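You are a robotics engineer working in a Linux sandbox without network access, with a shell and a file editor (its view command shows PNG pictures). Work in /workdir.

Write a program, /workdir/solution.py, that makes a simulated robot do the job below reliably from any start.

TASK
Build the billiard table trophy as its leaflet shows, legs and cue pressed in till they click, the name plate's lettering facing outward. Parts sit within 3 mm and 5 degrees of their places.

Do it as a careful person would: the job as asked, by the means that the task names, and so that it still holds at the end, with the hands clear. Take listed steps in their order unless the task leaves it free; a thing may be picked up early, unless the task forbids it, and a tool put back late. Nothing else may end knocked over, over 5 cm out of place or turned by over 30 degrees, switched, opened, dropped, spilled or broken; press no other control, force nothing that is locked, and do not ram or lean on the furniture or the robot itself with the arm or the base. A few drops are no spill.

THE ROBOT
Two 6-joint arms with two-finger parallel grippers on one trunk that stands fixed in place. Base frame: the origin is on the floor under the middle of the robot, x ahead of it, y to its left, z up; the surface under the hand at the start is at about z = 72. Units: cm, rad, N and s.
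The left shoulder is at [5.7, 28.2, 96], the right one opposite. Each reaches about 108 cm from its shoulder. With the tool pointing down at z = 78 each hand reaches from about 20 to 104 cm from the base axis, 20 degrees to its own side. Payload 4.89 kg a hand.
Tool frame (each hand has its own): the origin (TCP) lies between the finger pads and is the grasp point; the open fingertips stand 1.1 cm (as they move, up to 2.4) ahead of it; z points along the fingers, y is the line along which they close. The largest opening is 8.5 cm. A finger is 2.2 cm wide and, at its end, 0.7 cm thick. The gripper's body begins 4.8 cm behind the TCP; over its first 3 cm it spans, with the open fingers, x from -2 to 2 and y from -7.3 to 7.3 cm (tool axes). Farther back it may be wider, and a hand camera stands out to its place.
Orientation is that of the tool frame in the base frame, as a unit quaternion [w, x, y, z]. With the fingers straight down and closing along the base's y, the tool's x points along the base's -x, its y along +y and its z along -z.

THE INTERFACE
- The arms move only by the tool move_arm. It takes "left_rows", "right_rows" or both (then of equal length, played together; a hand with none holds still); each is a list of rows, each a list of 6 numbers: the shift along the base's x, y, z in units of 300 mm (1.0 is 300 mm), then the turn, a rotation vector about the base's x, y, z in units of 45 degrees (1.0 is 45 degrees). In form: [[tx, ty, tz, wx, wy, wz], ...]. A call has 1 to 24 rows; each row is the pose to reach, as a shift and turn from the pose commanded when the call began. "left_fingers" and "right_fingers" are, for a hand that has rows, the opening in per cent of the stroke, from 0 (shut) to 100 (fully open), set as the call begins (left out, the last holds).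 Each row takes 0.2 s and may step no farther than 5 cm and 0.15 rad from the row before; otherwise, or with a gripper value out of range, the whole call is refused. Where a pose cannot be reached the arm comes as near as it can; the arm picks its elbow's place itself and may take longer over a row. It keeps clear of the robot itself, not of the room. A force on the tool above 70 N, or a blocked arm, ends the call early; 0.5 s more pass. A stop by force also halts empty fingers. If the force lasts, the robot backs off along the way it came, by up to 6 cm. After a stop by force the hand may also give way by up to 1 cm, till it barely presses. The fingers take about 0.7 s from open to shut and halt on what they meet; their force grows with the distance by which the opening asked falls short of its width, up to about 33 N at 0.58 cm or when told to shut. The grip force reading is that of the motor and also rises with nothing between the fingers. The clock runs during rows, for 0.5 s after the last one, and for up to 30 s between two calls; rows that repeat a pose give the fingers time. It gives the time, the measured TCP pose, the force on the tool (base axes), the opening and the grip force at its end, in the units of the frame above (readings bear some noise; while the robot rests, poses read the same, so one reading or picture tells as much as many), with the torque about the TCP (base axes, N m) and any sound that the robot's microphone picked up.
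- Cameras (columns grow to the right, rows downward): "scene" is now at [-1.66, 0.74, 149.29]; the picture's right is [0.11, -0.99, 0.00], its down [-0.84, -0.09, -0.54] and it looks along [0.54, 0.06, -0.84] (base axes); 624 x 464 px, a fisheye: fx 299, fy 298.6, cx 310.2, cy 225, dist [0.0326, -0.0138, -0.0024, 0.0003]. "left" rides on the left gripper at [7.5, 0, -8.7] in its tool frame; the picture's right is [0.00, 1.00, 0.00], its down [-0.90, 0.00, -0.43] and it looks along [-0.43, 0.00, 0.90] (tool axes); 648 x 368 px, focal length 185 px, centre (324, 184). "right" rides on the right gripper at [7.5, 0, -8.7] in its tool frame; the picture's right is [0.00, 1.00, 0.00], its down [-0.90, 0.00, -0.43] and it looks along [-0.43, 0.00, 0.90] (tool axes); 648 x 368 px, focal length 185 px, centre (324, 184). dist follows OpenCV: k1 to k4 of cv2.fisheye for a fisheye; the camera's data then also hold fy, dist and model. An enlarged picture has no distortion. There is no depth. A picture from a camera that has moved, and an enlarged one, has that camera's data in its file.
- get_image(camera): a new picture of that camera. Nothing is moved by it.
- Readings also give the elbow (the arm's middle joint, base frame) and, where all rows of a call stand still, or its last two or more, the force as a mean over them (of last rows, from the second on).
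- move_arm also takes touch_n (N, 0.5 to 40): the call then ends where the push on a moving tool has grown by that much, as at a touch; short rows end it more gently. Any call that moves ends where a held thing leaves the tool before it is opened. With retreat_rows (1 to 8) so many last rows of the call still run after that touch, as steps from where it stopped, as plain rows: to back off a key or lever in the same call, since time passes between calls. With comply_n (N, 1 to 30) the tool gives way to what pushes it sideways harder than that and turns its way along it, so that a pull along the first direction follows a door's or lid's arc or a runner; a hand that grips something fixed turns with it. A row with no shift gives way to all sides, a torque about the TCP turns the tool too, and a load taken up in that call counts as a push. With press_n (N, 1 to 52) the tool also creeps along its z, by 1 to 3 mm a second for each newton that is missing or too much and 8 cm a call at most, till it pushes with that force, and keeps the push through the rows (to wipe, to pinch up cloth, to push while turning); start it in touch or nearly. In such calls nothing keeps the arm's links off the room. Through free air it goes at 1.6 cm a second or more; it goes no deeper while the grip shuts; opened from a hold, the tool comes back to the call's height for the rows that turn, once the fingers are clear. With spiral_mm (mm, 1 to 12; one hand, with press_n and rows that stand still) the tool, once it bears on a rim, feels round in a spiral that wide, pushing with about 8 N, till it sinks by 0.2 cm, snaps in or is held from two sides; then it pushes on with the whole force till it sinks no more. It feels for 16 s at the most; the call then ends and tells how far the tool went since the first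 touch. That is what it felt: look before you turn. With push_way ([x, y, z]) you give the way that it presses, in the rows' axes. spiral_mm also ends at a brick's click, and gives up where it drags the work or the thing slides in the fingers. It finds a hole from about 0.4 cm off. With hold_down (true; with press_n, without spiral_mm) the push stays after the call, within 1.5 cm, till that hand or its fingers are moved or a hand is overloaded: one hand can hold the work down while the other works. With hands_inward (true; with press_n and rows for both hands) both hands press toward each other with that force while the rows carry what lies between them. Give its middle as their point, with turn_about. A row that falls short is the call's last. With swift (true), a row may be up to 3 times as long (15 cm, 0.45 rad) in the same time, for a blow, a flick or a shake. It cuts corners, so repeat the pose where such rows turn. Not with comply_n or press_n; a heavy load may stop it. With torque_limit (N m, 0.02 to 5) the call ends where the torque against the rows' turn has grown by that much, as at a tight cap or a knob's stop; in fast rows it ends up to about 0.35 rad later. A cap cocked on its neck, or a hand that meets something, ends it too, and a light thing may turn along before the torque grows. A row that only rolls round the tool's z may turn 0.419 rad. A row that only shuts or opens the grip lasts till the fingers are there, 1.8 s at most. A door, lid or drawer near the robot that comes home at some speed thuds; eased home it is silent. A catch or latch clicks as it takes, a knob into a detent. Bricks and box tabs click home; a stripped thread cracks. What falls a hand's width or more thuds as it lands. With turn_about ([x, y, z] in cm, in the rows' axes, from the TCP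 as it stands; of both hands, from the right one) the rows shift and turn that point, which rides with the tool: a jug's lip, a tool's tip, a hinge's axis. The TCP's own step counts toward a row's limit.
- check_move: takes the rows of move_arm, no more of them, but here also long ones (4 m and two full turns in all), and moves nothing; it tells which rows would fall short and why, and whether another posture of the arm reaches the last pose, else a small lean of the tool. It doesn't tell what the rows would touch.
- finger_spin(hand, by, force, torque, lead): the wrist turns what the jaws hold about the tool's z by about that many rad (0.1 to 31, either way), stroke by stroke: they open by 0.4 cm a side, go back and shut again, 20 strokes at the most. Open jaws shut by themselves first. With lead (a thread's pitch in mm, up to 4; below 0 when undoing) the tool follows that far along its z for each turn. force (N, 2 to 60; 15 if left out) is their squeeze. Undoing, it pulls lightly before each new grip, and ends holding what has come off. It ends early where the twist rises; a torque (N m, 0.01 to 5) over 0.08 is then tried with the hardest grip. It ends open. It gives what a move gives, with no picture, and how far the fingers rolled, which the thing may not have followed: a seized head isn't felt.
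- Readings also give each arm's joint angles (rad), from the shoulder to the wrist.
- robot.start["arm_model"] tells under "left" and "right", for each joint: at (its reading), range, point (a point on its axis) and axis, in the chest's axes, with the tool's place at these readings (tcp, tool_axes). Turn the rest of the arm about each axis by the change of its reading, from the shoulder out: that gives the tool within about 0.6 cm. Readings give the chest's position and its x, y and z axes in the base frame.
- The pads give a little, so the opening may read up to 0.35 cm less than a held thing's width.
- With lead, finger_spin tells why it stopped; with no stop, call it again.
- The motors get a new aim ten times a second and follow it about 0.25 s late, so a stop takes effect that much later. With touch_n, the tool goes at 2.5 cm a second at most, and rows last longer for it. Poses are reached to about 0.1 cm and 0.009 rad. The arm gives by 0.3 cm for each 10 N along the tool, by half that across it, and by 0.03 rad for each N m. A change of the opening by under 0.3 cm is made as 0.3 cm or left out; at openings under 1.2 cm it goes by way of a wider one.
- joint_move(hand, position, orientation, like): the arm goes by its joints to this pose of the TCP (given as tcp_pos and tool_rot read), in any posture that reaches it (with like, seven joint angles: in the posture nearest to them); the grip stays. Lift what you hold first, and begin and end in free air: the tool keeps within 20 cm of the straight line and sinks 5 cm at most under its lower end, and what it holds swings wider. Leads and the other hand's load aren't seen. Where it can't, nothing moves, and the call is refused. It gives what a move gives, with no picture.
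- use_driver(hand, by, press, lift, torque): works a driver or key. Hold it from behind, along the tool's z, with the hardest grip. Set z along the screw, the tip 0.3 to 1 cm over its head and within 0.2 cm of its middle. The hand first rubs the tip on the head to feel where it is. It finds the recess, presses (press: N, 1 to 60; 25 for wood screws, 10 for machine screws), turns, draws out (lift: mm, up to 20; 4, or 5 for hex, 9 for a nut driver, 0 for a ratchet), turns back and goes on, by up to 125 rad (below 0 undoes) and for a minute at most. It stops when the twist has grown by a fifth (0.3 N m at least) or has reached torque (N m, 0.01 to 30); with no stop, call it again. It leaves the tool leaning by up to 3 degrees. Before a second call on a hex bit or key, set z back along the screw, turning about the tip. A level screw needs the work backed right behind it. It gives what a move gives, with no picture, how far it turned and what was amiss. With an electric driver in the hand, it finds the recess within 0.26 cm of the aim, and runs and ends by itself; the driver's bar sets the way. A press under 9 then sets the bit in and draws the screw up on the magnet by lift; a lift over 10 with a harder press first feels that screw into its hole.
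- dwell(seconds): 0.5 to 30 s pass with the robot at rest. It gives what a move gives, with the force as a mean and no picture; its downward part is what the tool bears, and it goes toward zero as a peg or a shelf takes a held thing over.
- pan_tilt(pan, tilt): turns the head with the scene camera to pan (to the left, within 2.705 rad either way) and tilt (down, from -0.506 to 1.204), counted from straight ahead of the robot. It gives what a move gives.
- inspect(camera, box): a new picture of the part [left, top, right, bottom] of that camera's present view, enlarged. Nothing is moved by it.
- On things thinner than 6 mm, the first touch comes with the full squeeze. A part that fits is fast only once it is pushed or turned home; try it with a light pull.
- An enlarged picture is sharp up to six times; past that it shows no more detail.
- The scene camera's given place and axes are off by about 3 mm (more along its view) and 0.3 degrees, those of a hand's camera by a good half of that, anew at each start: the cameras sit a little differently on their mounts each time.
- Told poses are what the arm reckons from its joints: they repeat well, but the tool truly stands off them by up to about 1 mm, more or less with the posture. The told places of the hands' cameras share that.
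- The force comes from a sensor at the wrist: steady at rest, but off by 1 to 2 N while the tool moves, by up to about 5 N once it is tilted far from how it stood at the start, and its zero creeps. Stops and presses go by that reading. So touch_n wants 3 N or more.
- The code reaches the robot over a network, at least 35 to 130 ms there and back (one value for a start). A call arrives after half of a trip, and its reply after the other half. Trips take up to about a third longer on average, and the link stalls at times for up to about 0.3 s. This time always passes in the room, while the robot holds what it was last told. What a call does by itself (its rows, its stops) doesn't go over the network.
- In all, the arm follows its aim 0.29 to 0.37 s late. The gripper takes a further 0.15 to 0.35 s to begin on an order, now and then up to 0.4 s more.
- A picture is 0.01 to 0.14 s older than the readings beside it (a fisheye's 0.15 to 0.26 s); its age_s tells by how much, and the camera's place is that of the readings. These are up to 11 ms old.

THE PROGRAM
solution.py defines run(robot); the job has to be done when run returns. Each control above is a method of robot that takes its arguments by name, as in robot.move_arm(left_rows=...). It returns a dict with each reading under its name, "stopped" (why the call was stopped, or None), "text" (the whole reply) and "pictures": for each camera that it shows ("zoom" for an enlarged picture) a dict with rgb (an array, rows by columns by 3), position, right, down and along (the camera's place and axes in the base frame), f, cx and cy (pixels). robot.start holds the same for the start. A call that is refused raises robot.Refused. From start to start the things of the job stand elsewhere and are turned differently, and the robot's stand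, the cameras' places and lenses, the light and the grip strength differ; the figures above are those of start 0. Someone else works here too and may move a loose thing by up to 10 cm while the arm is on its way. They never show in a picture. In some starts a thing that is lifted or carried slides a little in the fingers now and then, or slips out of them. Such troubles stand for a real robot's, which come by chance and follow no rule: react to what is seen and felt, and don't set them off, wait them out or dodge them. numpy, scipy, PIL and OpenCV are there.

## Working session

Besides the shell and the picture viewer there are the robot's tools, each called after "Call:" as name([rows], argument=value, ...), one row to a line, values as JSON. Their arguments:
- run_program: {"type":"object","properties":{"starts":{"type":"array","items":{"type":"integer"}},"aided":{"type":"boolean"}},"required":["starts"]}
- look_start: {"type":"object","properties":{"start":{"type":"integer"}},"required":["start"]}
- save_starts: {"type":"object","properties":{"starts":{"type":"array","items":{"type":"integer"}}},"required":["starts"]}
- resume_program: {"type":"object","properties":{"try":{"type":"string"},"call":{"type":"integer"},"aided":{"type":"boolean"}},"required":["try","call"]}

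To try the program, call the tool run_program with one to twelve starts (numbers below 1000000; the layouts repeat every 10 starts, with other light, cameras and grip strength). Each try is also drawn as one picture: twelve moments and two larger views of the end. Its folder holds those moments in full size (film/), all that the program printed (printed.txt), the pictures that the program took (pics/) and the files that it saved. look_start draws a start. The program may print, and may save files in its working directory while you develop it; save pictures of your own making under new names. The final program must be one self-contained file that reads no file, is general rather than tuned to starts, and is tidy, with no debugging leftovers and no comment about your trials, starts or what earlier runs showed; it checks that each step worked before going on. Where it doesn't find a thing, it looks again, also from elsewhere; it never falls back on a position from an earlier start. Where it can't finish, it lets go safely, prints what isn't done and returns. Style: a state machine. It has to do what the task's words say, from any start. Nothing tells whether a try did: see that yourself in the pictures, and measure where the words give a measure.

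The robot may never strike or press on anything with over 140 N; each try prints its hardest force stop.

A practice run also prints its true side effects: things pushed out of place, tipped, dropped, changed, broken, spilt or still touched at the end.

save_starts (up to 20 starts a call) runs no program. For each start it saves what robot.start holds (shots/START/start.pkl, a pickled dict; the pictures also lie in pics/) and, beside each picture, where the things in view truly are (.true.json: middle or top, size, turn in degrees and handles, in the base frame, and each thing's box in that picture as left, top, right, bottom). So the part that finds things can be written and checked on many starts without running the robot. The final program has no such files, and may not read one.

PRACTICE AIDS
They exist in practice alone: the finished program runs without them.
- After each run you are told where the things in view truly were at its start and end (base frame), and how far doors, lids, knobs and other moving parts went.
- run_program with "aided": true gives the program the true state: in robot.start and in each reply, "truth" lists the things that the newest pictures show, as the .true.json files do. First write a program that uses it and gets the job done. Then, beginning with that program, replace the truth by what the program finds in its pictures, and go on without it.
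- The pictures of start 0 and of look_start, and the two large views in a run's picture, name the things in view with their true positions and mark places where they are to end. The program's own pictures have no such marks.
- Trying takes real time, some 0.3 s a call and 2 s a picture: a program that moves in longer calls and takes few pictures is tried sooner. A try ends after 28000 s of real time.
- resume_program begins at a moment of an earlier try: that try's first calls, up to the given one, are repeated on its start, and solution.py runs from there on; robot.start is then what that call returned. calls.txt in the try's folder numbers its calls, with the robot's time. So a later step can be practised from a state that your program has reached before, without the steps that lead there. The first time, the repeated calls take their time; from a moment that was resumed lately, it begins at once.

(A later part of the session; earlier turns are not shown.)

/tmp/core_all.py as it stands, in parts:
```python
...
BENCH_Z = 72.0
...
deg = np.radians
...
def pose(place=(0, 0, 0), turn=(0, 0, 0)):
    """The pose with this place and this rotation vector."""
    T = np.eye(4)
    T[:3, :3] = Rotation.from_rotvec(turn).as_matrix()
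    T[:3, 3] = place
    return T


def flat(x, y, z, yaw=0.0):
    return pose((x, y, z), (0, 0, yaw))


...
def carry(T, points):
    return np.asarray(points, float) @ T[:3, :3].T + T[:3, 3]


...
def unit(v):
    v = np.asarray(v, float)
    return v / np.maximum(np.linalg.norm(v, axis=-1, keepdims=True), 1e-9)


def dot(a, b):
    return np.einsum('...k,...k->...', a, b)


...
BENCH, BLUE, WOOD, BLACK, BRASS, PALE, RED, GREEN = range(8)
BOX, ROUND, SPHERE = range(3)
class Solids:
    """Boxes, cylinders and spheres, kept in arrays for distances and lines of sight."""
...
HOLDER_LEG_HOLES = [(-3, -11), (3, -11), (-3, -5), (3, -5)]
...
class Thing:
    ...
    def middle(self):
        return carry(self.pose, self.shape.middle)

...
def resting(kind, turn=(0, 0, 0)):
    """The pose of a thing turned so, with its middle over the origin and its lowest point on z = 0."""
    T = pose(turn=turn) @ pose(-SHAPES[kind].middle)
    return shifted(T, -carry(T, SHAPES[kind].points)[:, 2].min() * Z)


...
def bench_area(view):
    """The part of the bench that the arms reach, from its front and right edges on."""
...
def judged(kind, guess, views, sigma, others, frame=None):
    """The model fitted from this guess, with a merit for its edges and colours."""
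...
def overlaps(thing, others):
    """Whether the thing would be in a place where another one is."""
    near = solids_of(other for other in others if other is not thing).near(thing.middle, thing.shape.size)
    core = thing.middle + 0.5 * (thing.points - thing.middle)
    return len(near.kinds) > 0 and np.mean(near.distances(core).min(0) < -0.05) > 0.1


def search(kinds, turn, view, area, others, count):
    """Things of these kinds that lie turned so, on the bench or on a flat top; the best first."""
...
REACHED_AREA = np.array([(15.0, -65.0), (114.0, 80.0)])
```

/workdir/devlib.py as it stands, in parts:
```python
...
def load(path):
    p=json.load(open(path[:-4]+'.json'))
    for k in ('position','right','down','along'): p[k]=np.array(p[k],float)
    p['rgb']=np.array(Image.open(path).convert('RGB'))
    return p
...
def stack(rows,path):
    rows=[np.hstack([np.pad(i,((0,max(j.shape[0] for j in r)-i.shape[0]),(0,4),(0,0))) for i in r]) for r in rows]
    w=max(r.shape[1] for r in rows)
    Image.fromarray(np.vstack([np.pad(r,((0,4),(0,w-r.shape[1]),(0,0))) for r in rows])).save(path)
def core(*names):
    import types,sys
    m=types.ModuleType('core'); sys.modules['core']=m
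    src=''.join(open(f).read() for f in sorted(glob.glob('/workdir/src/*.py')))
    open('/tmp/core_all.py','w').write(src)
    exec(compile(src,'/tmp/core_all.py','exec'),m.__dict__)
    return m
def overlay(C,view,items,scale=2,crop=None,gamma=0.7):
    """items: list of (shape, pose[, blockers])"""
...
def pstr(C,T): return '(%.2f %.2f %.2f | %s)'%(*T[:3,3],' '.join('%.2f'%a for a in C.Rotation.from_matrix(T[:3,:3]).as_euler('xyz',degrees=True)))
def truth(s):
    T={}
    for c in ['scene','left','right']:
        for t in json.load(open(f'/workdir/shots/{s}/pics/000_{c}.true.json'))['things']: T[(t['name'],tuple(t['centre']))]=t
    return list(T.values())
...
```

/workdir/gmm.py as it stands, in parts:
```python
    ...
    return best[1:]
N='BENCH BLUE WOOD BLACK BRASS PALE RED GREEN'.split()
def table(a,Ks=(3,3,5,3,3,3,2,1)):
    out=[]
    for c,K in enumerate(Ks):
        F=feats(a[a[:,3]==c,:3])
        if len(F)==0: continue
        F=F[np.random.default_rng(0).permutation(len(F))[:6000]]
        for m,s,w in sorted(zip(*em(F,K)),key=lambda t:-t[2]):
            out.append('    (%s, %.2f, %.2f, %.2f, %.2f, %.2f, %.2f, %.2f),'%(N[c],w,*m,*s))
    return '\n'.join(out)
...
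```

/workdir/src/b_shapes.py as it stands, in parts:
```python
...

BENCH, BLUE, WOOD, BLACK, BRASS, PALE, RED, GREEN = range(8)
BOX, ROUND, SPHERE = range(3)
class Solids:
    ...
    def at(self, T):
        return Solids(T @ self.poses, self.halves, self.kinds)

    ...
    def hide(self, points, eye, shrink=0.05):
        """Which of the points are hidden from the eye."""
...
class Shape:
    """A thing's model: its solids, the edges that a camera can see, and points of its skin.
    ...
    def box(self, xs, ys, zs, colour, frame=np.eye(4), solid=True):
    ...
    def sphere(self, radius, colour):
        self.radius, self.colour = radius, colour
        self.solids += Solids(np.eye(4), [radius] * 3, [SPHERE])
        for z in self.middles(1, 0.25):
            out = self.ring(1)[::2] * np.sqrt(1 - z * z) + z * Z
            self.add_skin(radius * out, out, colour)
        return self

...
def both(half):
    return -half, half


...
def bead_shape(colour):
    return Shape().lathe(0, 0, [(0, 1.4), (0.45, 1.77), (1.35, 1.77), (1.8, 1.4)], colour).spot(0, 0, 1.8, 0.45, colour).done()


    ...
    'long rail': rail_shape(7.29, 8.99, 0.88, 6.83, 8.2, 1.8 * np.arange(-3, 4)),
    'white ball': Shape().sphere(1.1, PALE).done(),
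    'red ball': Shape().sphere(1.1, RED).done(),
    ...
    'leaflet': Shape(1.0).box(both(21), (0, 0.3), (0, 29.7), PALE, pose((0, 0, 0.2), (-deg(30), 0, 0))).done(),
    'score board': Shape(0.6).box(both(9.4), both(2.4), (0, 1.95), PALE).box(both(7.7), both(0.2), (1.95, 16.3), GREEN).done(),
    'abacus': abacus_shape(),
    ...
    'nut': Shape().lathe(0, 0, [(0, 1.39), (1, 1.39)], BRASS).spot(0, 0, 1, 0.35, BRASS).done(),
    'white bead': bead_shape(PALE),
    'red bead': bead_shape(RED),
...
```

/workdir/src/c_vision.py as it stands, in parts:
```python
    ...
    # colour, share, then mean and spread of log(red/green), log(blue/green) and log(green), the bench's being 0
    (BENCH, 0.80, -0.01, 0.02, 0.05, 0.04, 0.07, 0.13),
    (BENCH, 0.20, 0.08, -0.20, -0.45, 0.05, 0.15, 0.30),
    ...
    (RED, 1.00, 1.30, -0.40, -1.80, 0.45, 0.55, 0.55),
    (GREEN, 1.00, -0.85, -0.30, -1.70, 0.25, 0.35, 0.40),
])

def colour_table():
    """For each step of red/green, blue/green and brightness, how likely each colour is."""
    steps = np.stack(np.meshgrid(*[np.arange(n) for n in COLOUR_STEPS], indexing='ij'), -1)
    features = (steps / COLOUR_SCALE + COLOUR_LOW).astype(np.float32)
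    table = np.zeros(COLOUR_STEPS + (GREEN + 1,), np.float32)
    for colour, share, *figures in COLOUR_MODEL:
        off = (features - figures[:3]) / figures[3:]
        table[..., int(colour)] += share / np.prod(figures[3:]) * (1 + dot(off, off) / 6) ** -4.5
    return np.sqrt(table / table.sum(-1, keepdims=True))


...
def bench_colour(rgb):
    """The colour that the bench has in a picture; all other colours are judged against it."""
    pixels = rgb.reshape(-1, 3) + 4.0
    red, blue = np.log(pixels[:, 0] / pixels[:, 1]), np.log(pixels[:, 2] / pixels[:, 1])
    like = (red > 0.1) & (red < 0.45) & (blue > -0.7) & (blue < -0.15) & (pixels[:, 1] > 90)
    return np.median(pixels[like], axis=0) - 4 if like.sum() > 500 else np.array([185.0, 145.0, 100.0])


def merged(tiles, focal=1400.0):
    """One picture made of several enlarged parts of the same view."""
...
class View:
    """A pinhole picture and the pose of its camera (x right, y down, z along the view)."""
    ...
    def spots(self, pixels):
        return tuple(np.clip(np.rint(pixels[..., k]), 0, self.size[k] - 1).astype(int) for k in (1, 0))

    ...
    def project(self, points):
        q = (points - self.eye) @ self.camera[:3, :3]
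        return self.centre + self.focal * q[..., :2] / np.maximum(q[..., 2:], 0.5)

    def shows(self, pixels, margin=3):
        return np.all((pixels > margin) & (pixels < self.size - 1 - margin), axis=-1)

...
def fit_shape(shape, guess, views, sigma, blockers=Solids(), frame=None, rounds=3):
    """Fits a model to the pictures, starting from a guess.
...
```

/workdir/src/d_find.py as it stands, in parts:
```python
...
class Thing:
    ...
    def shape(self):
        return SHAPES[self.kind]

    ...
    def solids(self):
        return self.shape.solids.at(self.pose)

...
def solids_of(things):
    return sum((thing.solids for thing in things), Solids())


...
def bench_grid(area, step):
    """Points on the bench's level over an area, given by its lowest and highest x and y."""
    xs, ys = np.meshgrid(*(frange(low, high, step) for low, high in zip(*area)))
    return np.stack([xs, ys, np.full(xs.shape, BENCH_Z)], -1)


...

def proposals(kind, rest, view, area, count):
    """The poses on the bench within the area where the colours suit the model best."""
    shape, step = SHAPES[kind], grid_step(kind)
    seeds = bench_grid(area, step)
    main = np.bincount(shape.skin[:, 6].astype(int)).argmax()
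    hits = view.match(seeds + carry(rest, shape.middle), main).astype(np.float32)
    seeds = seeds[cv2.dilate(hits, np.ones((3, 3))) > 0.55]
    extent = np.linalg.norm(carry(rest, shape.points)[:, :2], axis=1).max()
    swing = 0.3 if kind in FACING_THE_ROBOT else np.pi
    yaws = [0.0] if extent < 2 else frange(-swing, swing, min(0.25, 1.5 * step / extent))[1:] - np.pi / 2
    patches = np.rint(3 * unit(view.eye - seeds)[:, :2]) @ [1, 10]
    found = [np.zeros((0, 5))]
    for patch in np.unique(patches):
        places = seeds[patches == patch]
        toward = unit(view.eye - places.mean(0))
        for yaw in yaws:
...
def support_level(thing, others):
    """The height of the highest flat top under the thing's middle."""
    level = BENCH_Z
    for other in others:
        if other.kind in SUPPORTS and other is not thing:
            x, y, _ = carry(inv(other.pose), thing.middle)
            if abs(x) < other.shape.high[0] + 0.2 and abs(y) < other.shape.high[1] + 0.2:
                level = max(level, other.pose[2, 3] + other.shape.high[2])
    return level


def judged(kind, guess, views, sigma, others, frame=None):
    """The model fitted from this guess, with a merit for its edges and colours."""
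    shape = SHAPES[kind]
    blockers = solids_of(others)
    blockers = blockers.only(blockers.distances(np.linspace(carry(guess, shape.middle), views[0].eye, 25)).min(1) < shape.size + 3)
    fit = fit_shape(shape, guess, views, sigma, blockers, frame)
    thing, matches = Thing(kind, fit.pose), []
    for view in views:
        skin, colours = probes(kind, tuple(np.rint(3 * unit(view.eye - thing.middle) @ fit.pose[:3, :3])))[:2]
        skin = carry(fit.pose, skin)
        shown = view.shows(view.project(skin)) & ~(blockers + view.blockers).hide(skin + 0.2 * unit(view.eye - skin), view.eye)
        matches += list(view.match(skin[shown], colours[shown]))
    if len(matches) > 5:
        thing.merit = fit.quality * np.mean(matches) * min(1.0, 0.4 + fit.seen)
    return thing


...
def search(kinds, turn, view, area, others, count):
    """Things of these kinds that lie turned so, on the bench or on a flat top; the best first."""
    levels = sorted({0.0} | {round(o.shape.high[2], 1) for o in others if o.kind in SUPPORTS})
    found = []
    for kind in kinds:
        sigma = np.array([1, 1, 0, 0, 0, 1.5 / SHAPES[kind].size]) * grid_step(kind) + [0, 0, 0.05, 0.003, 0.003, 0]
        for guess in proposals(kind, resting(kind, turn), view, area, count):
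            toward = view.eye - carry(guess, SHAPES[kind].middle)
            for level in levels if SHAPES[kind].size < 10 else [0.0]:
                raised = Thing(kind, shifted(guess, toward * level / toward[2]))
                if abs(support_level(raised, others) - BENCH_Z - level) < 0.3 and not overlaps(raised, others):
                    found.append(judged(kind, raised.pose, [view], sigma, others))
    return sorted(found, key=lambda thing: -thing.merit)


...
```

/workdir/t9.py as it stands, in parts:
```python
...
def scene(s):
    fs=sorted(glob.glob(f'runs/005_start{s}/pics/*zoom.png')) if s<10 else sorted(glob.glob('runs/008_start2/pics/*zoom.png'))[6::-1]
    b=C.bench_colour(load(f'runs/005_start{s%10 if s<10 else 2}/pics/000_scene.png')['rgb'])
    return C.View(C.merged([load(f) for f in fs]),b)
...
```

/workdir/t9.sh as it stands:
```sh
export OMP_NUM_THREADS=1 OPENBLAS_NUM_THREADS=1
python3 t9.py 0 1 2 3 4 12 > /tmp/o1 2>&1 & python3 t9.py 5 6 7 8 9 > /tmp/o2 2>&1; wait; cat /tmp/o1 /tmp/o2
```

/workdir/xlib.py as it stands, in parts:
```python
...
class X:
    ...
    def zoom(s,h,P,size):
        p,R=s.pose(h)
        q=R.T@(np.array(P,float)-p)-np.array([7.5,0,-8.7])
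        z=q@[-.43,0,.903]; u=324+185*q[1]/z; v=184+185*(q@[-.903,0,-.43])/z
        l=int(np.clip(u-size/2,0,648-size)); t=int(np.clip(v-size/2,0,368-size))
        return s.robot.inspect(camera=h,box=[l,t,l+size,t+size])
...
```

View /tmp/m.png

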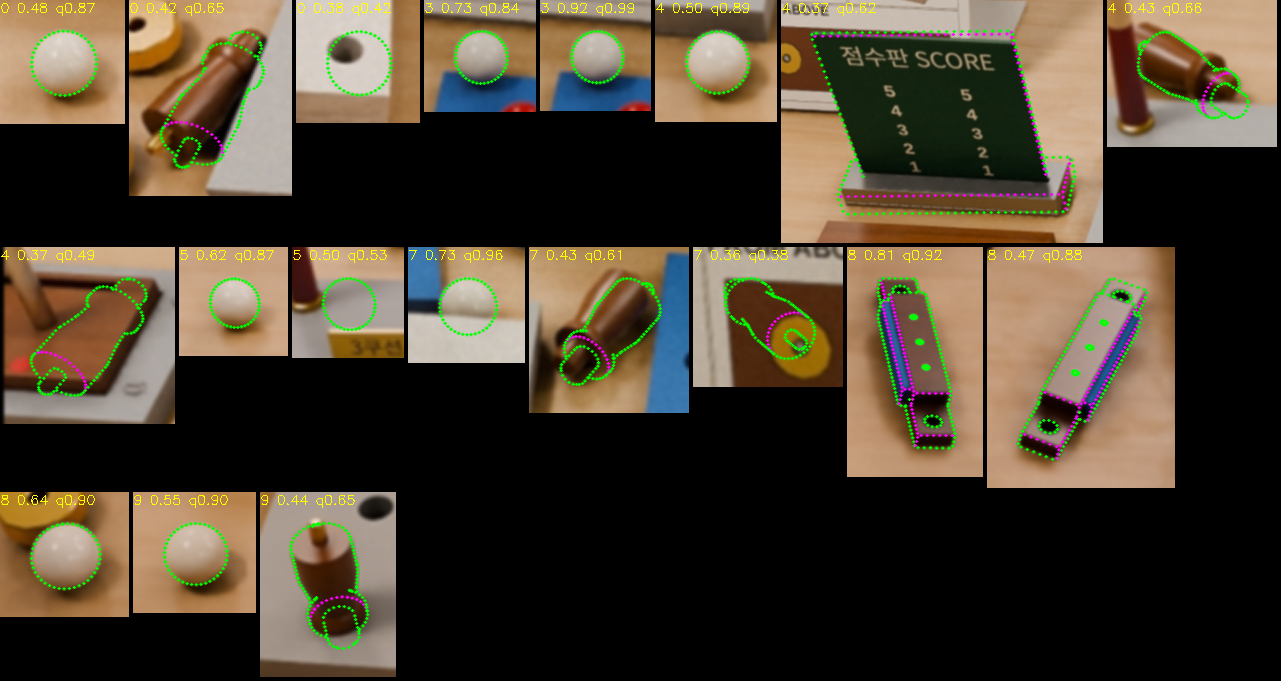

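```bash
cd /workdir && python3 - <<'E'
s=open('src/b_shapes.py').read()
s=s.replace("BENCH, BLUE, WOOD, BLACK, BRASS, PALE, RED, GREEN = range(8)","BENCH, BLUE, WOOD, BLACK, BRASS, PALE, RED, IVORY, GREEN = range(9)")
s=s.replace("Shape().sphere(1.1, PALE)","Shape().sphere(1.1, IVORY)").replace("bead_shape(PALE)","bead_shape(IVORY)")
s=s.replace("Shape(0.6).box(both(9.4), both(2.4), (0, 1.95), PALE)","Shape(0.6).box(both(9.0), both(2.4), (0, 1.95), PALE)")
open('src/b_shapes.py','w').write(s)
s=open('src/c_vision.py').read()
s=s.replace("return np.sqrt(table / table.sum(-1, keepdims=True))","return (table / table.max(-1, keepdims=True)) ** 0.4")
s=s.replace("    (GREEN, 1.00,","    (IVORY, 1.00, -0.1, 0.15, 0.1, 0.06, 0.13, 0.25),\n    (GREEN, 1.00,")
open('src/c_vision.py','w').write(s)
s=open('src/d_find.py').read()
s=s.replace("thing.merit = fit.quality * np.mean","thing.merit = fit.quality ** 1.5 * np.mean")
s=s.replace("if abs(x) < other.shape.high[0] + 0.2 and abs(y) < other.shape.high[1] + 0.2:","if abs(x) < other.shape.high[0] + 0.1 and abs(y) < other.shape.high[1] + 0.1:")
open('src/d_find.py','w').write(s)
s=open('gmm.py').read()
s=s.replace("PALE RED GREEN","PALE RED IVORY GREEN").replace("Ks=(3,3,5,3,3,3,2,1)","Ks=(2,3,6,3,4,3,2,2,1)")
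open('gmm.py','w').write(s)
E
cat > train.py <<'E'
from t9 import *
import pickle,gmm
out=[]
def take(v,things,refit):
    al=C.solids_of(things)
    for t in things:
        if t.kind in('leaflet','abacus'): continue
        if not v.shows(v.project(t.middle),-60): continue
        o=C.solids_of(x for x in things if x is not t)
        f=C.fit_shape(t.shape,t.pose,[v],[.3,.3,.1,.003,.003,.03],o)
        if f.quality<(.7 if t.kind!='score board' else .55) or f.seen<.3: continue
        sk=t.shape.skin; P=C.carry(f.pose,sk[:,:3]); N=sk[:,3:6]@f.pose[:3,:3].T
        m=(C.dot(N,C.unit(v.eye-P))>.3)&v.shows(v.project(P))&~(o+t.shape.solids.at(f.pose)+v.blockers).hide(P+.15*N,v.eye,-.02)
        idx=np.random.permutation(np.flatnonzero(m))[:120]
        im=cv2.blur(v.image,(3,3))
        out.append(np.column_stack([im[v.spots(v.project(P[idx]))]/v.bench,sk[idx,6]]))
    pl=[t for t in things if t.kind=='plinth'][0].middle
    P=C.bench_grid([(pl[0]-30,pl[1]-34),(pl[0]+22,pl[1]+45)],1.7).reshape(-1,3)
    P=P[v.shows(v.project(P))]; P=P[~(al+v.blockers).hide(P,v.eye,-.5)]
    out.append(np.column_stack([v.image[v.spots(v.project(P))]/v.bench,0*P[:,0]]))
W={}
for s in range(10):
    v=scene(s); things=[C.Thing(*t) for t in pickle.load(open(f'/tmp/th{s}.pkl','rb'))]
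    things=[t for t in things if t.kind!='white ball' and (t.merit>.5 or t.kind in('score board','leaflet'))]
    for k,T in (true_pose(C,t) for t in truth(s)):
        if k in('white ball','plate') or (s==8 and k=='short rail' and T[0,3]<90): things.append(C.Thing(k,T))
    take(v,things,0); W[s]=things
for s,run in ((9,'006_start9'),(2,'008_start2')):
    b={h:C.bench_colour(load(f'runs/{run}/pics/000_{h}.png')['rgb']) for h in('left','right')}
    for f in sorted(glob.glob(f'runs/{run}/pics/*zoom.png')):
        p=load(f)
        if p['rgb'].shape[1]!=648: continue
        v=C.View(p,b['left' if p['position'][1]>5 else 'right'])
        n=len(out); take(v,W[s],1); out.pop()
a=np.vstack(out); np.save('/tmp/col2.npy',a); print(np.bincount(a[:,3].astype(int)))
open('/tmp/tab.txt','w').write(gmm.table(a)); print(open('/tmp/tab.txt').read())
E
python3 train.py
```

```text
[ 7929  7105 10790  3155  4328  3690   701   537  1015]
    (BENCH, 0.87, -0.01, 0.01, 0.05, 0.03, 0.05, 0.10),
    (BENCH, 0.13, 0.08, -0.21, -0.18, 0.04, 0.10, 0.13),
    (BLUE, 0.51, -1.12, 0.77, -0.38, 0.14, 0.05, 0.14),
    (BLUE, 0.25, -0.85, 0.65, -0.33, 0.11, 0.05, 0.12),
    (BLUE, 0.24, -0.58, 0.61, -1.16, 0.30, 0.15, 0.41),
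    (WOOD, 0.24, 0.26, -0.19, -0.81, 0.05, 0.14, 0.25),
    (WOOD, 0.21, 0.36, -0.58, -0.99, 0.05, 0.25, 0.25),
    (WOOD, 0.18, 0.45, -1.37, -1.25, 0.05, 0.29, 0.29),
    (WOOD, 0.17, 0.12, 0.04, -0.51, 0.06, 0.09, 0.20),
    (WOOD, 0.12, -0.06, 0.20, -0.09, 0.06, 0.06, 0.19),
    (WOOD, 0.08, 0.52, -0.73, -2.02, 0.09, 0.23, 0.25),
    (BLACK, 0.54, -0.05, 0.15, -0.90, 0.04, 0.06, 0.33),
    (BLACK, 0.36, 0.31, -0.69, -1.97, 0.06, 0.12, 0.24),
    (BLACK, 0.10, 0.17, -0.45, -1.43, 0.06, 0.23, 0.30),
    (BRASS, 0.40, 0.14, -1.29, -0.56, 0.04, 0.37, 0.28),
    (BRASS, 0.29, 0.26, -2.13, -0.51, 0.07, 0.47, 0.21),
    (BRASS, 0.21, 0.05, -0.40, -0.26, 0.05, 0.22, 0.34),
    (BRASS, 0.10, 0.29, -1.00, -1.26, 0.08, 0.48, 0.40),
    (PALE, 0.77, -0.17, 0.25, 0.18, 0.03, 0.05, 0.14),
    (PALE, 0.16, 0.09, -0.23, -0.67, 0.06, 0.20, 0.28),
    (PALE, 0.07, -0.12, 0.16, -0.79, 0.04, 0.07, 0.40),
    (RED, 0.67, 1.61, -0.82, -1.95, 0.39, 0.48, 0.35),
    (RED, 0.33, 0.87, -0.44, -1.09, 0.24, 0.54, 0.34),
    (IVORY, 0.72, -0.14, 0.20, 0.16, 0.04, 0.06, 0.15),
    (IVORY, 0.28, 0.00, -0.04, -0.30, 0.09, 0.19, 0.24),
    (GREEN, 1.00, -0.62, -0.47, -1.60, 0.09, 0.08, 0.24),
```

```bash
cd /workdir && python3 - <<'E'
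import re
s=open('src/c_vision.py').read()
a=s.index("    (BENCH, 0.80"); b=s.index("])\n\n\ndef colour_table")
s=s[:a]+open('/tmp/tab.txt').read().replace("(GREEN, 1.00, -0.62, -0.47, -1.60, 0.09, 0.08, 0.24)","(GREEN, 1.00, -0.70, -0.42, -1.60, 0.15, 0.15, 0.30)")+"\n"+s[b:]
s=s.replace("(1 + dot(off, off) / 6) ** -4.5","(1 + dot(off, off) / 9) ** -4.5")
open('src/c_vision.py','w').write(s)
E
cat > src/e_world.py <<'E'
# ---------------------------------------------------------------------------- what stands where

UPRIGHT, LYING, ON_ITS_BACK = (0, 0, 0), (0, deg(89), 0), (-np.pi / 2, 0, 0)
STOCK = [
    # kinds that look alike, how many there are, how they lie on the bench, least merit
    (('plinth',), 1, UPRIGHT, 0.35),
    (('holder',), 1, UPRIGHT, 0.35),
    (('leaflet',), 2, UPRIGHT, 0.12),
    (('score board',), 1, UPRIGHT, 0.18),
    (('bar',), 1, UPRIGHT, 0.3),
    (('abacus',), 1, UPRIGHT, 0.2),
    (('middle slate', 'end slate'), 3, UPRIGHT, 0.35),
    (('beam',), 2, UPRIGHT, 0.4),
    (('long rail',), 2, UPRIGHT, 0.4),
    (('short rail',), 2, UPRIGHT, 0.4),
    (('red bead', 'yellow bead', 'white bead', 'nut'), 6, UPRIGHT, 0.6),
    (('leg',), 4, LYING, 0.4),
    (('white ball',), 1, UPRIGHT, 0.6),
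    (('red ball',), 1, UPRIGHT, 0.5),
    (('yellow ball',), 1, UPRIGHT, 0.55),
    (('cue',), 1, LYING, 0.4),
    (('plate',), 1, ON_ITS_BACK, 0.5),
]
IN_HOLDER = {
    'leg': [flat(x, y, 0.6) for x, y in HOLDER_LEG_HOLES],
    'cue': [flat(-5, 11.9, 0.6)],
    'plate': [flat(1.15, 7, 0.4)],
}


class World:
    """The things found so far."""

    def __init__(self):
        self.things = []
        self.area = REACHED_AREA

    def named(self, *kinds):
        return [thing for thing in self.things if thing.kind in kinds]

    def but(self, *left_out):
        return [thing for thing in self.things if thing not in left_out]

    def obstacles(self, *left_out):
        """All that is in the way, with the bench and the billiard table at its right."""
        edge = self.area[0, 1] - 1
        fixed = Solids([pose((90, 0, BENCH_Z - 10)), pose((130, edge - 40, BENCH_Z - 1))], [(80, 150, 10), (80, 40, 10)], [BOX] * 2)
        return fixed + solids_of(self.but(*left_out))

    def in_holder(self, kind, view):
        sigma = [0.2, 0.2, 0.05, 0.01, 0.01, 0.01]
        return [judged(kind, holder.pose @ seat, [view], sigma, self.but(holder))
                for holder in self.named('holder') for seat in IN_HOLDER.get(kind, [])]

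    def discover(self, view, area, only=None):
        """Adds the missing things that the view shows within the area."""
        for kinds, count, turn, least in STOCK:
            if only and not set(kinds) & set(only):
                continue
            for source in ('holder', 'bench'):
                missing = count - len(self.named(*kinds))
                if missing <= 0:
                    break
                found = self.in_holder(kinds[0], view) if source == 'holder' else \
                    search(kinds, turn, view, area, self.things, 4 * missing + 8)
                for thing in sorted(found, key=lambda thing: -thing.merit):
                    if thing.merit > least and len(self.named(*kinds)) < count and not overlaps(thing, self.things):
                        self.things.append(thing)


E
cat > t9.py <<'E'
import sys,time,pickle
from devlib import *
C=core()
def scene(s):
    fs=sorted(glob.glob(f'runs/005_start{s}/pics/*zoom.png')) if s<10 else sorted(glob.glob('runs/008_start2/pics/*zoom.png'))[6::-1]
    b=C.bench_colour(load(f'runs/005_start{s%10 if s<10 else 2}/pics/000_scene.png')['rgb'])
    return C.View(C.merged([load(f) for f in fs]),b)
def world(s):
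    w=C.World(); w.area,th=pickle.load(open(f'/tmp/w{s}.pkl','rb')); w.things=[C.Thing(*t) for t in th]; return w
if __name__=='__main__':
  for s in map(int,sys.argv[1:]):
    t0=time.time(); v=scene(s); w=C.World(); w.area=C.bench_area(v); w.discover(v,w.area); line='%.0fs'%(time.time()-t0)
    for kinds,n,_,_ in C.STOCK:
        line+=' %s:'%(kinds[0][:2]+kinds[0][-1:])+','.join(['%.0f'%(100*g.merit) for g in w.named(*kinds)]+['X']*(n-len(w.named(*kinds))))
    for t in truth(s%10):
        k,T=true_pose(C,t); m=np.array(t['centre'])
        if min([np.linalg.norm(g.middle-m) for g in w.named(k)]+[99])>1.3: line+=' MISS %s %s'%(k,m)
    print(s,line[:420]); pickle.dump((w.area,[(t.kind,t.pose,t.merit) for t in w.things]),open(f'/tmp/w{s}.pkl','wb'))
    stack([[overlay(C,v,[(t.shape,t.pose) for t in w.things],1,20)]],f'/tmp/d{s}.png')
E
time sh t9.sh
```

```text
0 22s plh:83 hor:84 let:46,26 scd:41 bar:89 abs:X mie:91,87,86 bem:94,80 lol:85,81 shl:96,78 red:89,86,81,75,X,X leg:82,81,74,66 whl:62 rel:90 yel:72 cue:57 ple:X MISS plate [79.8 32.5 74.3]
1 25s plh:79 hor:83 let:71,26 scd:34 bar:86 abs:X mie:96,95,87 bem:86,86 lol:86,80 shl:89,85 red:86,85,84,84,82,79 leg:76,74,69,64 whl:X rel:90 yel:93 cue:48 ple:X MISS white ball [79.1  3.6 73.1] MISS plate [79.8 27.5 74.3]
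2 27s plh:85 hor:85 let:62,56 scd:39 bar:95 abs:X mie:96,93,65 bem:92,91 lol:85,85 shl:82,81 red:88,86,86,85,84,80 leg:86,80,74,65 whl:66 rel:89 yel:94 cue:52 ple:X MISS white ball [77.4 27.7 74.9] MISS plate [77.6 20.8 74.3]
3 23s plh:83 hor:83 let:67,23 scd:37 bar:76 abs:X mie:98,97,82 bem:91,89 lol:87,84 shl:83,80 red:84,84,82,81,80,78 leg:79,70,68,62 whl:82 rel:82 yel:88 cue:60 ple:X MISS white ball [90.4 13.7 74. ] MISS plate [80.1 25.  74.3]
4 22s plh:82 hor:86 let:35,23 scd:39 bar:95 abs:X mie:98,96,95 bem:87,86 lol:85,74 shl:91,75 red:87,85,84,84,83,82 leg:83,80,79,48 whl:64 rel:89 yel:68 cue:58 ple:X MISS plate [84.8 22.5 74.3]
12 29s plh:84 hor:86 let:64,26 scd:40 bar:96 abs:X mie:97,93,67 bem:90,90 lol:85,85 shl:84,73 red:87,85,84,82,81,80 leg:82,81,72,64 whl:64 rel:89 yel:92 cue:55 ple:X MISS white ball [77.4 27.7 74.9] MISS plate [77.6 20.8 74.3]
5 22s plh:69 hor:78 let:57,26 scd:44 bar:96 abs:X mie:98,95,95 bem:88,86 lol:75,65 shl:86,77 red:87,87,86,85,81,X leg:70,80,78,42 whl:69 rel:90 yel:80 cue:53 ple:X MISS plate [91.4 32.8 74.3]
6 23s plh:84 hor:85 let:50,14 scd:40 bar:96 abs:X mie:97,86,81 bem:86,86 lol:78,68 shl:79,59 red:87,86,86,86,82,80 leg:80,73,73,67 whl:76 rel:85 yel:82 cue:51 ple:X MISS plate [79.8 22.5 74.3]
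7 23s plh:84 hor:67 let:36,24 scd:37 bar:84 abs:X mie:98,95,92 bem:89,86 lol:85,64 shl:74,69 red:89,87,83,82,82,73 leg:78,66,64,X whl:X rel:78 yel:82 cue:47 ple:X MISS white ball [78.5 -9.  73.1] MISS plate [79.8 17.5 74.3]
8 22s plh:86 hor:87 let:61,23 scd:37 bar:95 abs:X mie:96,92,89 bem:92,85 lol:87,81 shl:84,X red:89,87,87,86,84,X leg:81,76,73,70 whl:68 rel:83 yel:96 cue:54 ple:X MISS short rail [ 83.8 -26.5  72.7] MISS plate [79.8 27.5 74.3]
9 18s plh:89 hor:79 let:58,20 scd:39 bar:95 abs:X mie:98,97,86 bem:92,85 lol:74,56 shl:85,82 red:89,89,87,87,87,84 leg:62,83,82,X whl:X rel:85 yel:93 cue:45 ple:X MISS white ball [62.3 29.3 73.1] MISS plate [89.3 27.  74.3]
real	2m32.421s
user	4m21.915s
sys	0m0.725s
```

```bash
cd /workdir && python3 - <<'E'
s=open('src/c_vision.py').read()
s=s.replace("+= share / np.prod(figures[3:])","+= share ** 0.5 / np.prod(figures[3:])")
open('src/c_vision.py','w').write(s)
s=open('src/d_find.py').read()
s=s.replace("def proposals(kind, rest, view, area, count):","def proposals(kind, rest, view, area, blockers, count):")
s=s.replace("""cv2.dilate(hits, np.ones((3, 3))) > 0.55]
""","""cv2.dilate(hits, np.ones((3, 3))) > 0.45]
    middles = seeds + carry(rest, shape.middle)
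    seeds = seeds[~blockers.hide(middles + 3 * (view.eye - middles) / (view.eye - middles)[:, 2:], view.eye)]
""")
s=s.replace("""    found = []
    for kind in kinds:""","""    tall = solids_of(other for other in others if other.shape.size > 10) + view.blockers
    found = []
    for kind in kinds:""").replace("view, area, count):\n            toward","view, area, tall, count):\n            toward")
open('src/d_find.py','w').write(s)
s=open('src/e_world.py').read()
a=s.index("    def in_holder"); 
s=s[:a]+'''    def discover(self, view, area, only=None):
        """Adds the missing things that the view shows, in the holder or within the area."""
        for kinds, count, turn, least in STOCK:
            if only and not set(kinds) & set(only):
                continue
            for holder in self.named('holder'):
                for seat in IN_HOLDER.get(kinds[0], []):
                    thing = judged(kinds[0], holder.pose @ seat, [view], [0.2, 0.2, 0.05, 0.01, 0.01, 0.01], self.things)
                    if thing.merit > 0.3 and len(self.named(*kinds)) < count and not overlaps(thing, self.but(holder)):
                        self.things.append(thing)
            missing = count - len(self.named(*kinds))
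            for thing in search(kinds, turn, view, area, self.things, 4 * missing + 16) if missing > 0 else []:
                if thing.merit > least and len(self.named(*kinds)) < count and not overlaps(thing, self.things):
                    self.things.append(thing)


'''
open('src/e_world.py','w').write(s)
E
time sh t9.sh | cut -c1-330
```

```text
0 28s plh:83 hor:85 let:48,28 scd:43 bar:92 abs:X mie:91,87,86 bem:94,81 lol:87,83 shl:96,80 red:88,85,81,75,X,X leg:82,82,75,51 whl:62 rel:90 yel:74 cue:71 ple:75
1 35s plh:79 hor:84 let:74,27 scd:41 bar:86 abs:X mie:96,95,87 bem:86,86 lol:87,81 shl:91,87 red:86,85,84,83,82,82 leg:76,76,69,65 whl:69 rel:91 yel:94 cue:58 ple:74
2 30s plh:85 hor:86 let:63,56 scd:40 bar:95 abs:X mie:96,93,65 bem:92,91 lol:88,85 shl:85,84 red:88,87,86,85,84,79 leg:87,80,74,68 whl:65 rel:89 yel:94 cue:67 ple:79 MISS white ball [77.4 27.7 74.9]
3 24s plh:84 hor:84 let:69,24 scd:39 bar:76 abs:X mie:98,97,83 bem:91,90 lol:88,86 shl:88,81 red:85,84,81,81,80,78 leg:80,69,67,62 whl:82 rel:81 yel:89 cue:72 ple:77 MISS white ball [90.4 13.7 74. ]
4 24s plh:83 hor:87 let:37,29 scd:40 bar:95 abs:X mie:98,96,95 bem:87,87 lol:85,78 shl:91,79 red:87,85,84,84,83,81 leg:83,80,79,49 whl:65 rel:89 yel:68 cue:76 ple:80
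12 27s plh:85 hor:87 let:65,27 scd:41 bar:96 abs:21 mie:97,93,67 bem:91,90 lol:89,86 shl:86,80 red:87,85,81,81,80,X leg:82,81,73,66 whl:63 rel:89 yel:92 cue:70 ple:72 MISS white ball [77.4 27.7 74.9]
5 27s plh:69 hor:78 let:59,19 scd:45 bar:96 abs:X mie:98,95,95 bem:89,87 lol:78,67 shl:87,84 red:87,87,87,85,81,X leg:83,81,80,78 whl:X rel:89 yel:81 cue:70 ple:76 MISS white ball [103.4  37.   73.1]
6 33s plh:84 hor:86 let:52,19 scd:41 bar:96 abs:X mie:97,86,81 bem:86,85 lol:83,73 shl:82,68 red:86,85,85,85,83,80 leg:81,74,73,67 whl:76 rel:84 yel:82 cue:66 ple:77
7 32s plh:84 hor:67 let:39,26 scd:38 bar:86 abs:X mie:98,95,92 bem:88,86 lol:85,75 shl:81,75 red:89,86,84,83,82,73 leg:79,67,64,X whl:86 rel:77 yel:83 cue:63 ple:73
8 27s plh:87 hor:90 let:62,36 scd:37 bar:95 abs:X mie:95,93,89 bem:92,86 lol:89,82 shl:86,55 red:89,87,86,86,84,X leg:81,75,73,71 whl:68 rel:82 yel:96 cue:71 ple:73
9 21s plh:89 hor:80 let:60,21 scd:40 bar:95 abs:X mie:98,97,86 bem:93,84 lol:77,58 shl:86,83 red:89,89,87,86,86,84 leg:76,82,81,42 whl:X rel:85 yel:93 cue:60 ple:74 MISS white ball [62.3 29.3 73.1]
real	2m52.283s
user	5m7.548s
sys	0m0.687s
```

```bash
cd /workdir && cat > t11.py <<'E'
from t9 import *
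rows=[];row=[]
for s in (0,2,3,4,5,7,9,12):
    v=scene(s); w=world(s)
    tr=[T for k,T in (true_pose(C,t) for t in truth(s%10)) if k=='white ball'][0]
    todo=[(t.kind,t.pose) for t in w.things if (t.kind=='leg' and t.merit<.55) or (t.kind=='white ball' and s in (2,3)) or t.kind=='abacus']
    if s==7: todo+=[('leg',C.flat(91.8,22.1,72,0)@C.resting('leg',C.LYING))]
    if s in(2,3,5,9):
        o=w.but(*w.named('white ball')); t=C.judged('white ball',tr,[v],[.4,.4,.05,.003,.003,.05],o); print(s,'truth merit %.2f'%t.merit,pstr(C,t.pose),[pstr(C,b.pose) for b in w.named('white ball')])
        print('   ',[('%.2f'%x.merit,x.middle.round(1)) for x in C.search(['white ball'],C.UPRIGHT,v,w.area,o,20)[:4]])
    for k,T in todo:
        im=overlay(C,v,[(C.SHAPES[k],T)],2 if k!='abacus' else 1,50,1).copy(); cv2.putText(im,'%d'%(s),(0,12),0,.45,(255,255,0)); row.append(im)
        if sum(i.shape[1] for i in row)>1100: rows.append(row); row=[]
stack(rows+[row]*(len(row)>0),'/tmp/m.png')
E
python3 t11.py && echo ok
```

```text
2 truth merit 0.60 (77.68 27.71 74.90 | -0.00 0.00 0.00) ['(108.14 70.62 72.94 | 0.00 -0.00 0.39)']
    [('0.65', array([108.1,  70.6,  72.9])), ('0.61', array([108.1,  59.1,  73. ])), ('0.60', array([77.9, 27.8, 74.7])), ('0.44', array([108.7,  59.7,  72.9]))]
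3 truth merit 0.62 (90.94 14.35 74.01 | 0.00 0.00 -0.00) ['(92.21 14.54 72.96 | 0.00 0.00 -0.02)']
    [('0.82', array([92.2, 14.5, 73. ])), ('0.53', array([109.9,  76.1,  73. ])), ('0.43', array([109.7,  74.3,  73. ])), ('0.43', array([109.9,  72.9,  73. ]))]
5 truth merit 0.00 (103.40 37.00 73.10 | 0.00 0.00 0.00) []
    [('0.54', array([103.5,  73.4,  73. ])), ('0.34', array([94.3, 36.4, 74.8])), ('0.31', array([72.6, 33.3, 74.4])), ('0.27', array([94.7, 36.7, 74.4]))]
9 truth merit 0.59 (61.80 28.59 73.08 | -0.00 -0.00 0.00) []
    [('0.60', array([61.9, 28.6, 72.9])), ('0.33', array([102.8,  63.1,  73. ])), ('0.30', array([102.6,  68.6,  72.9])), ('0.25', array([102.7,  66. ,  73. ]))]
ok
```

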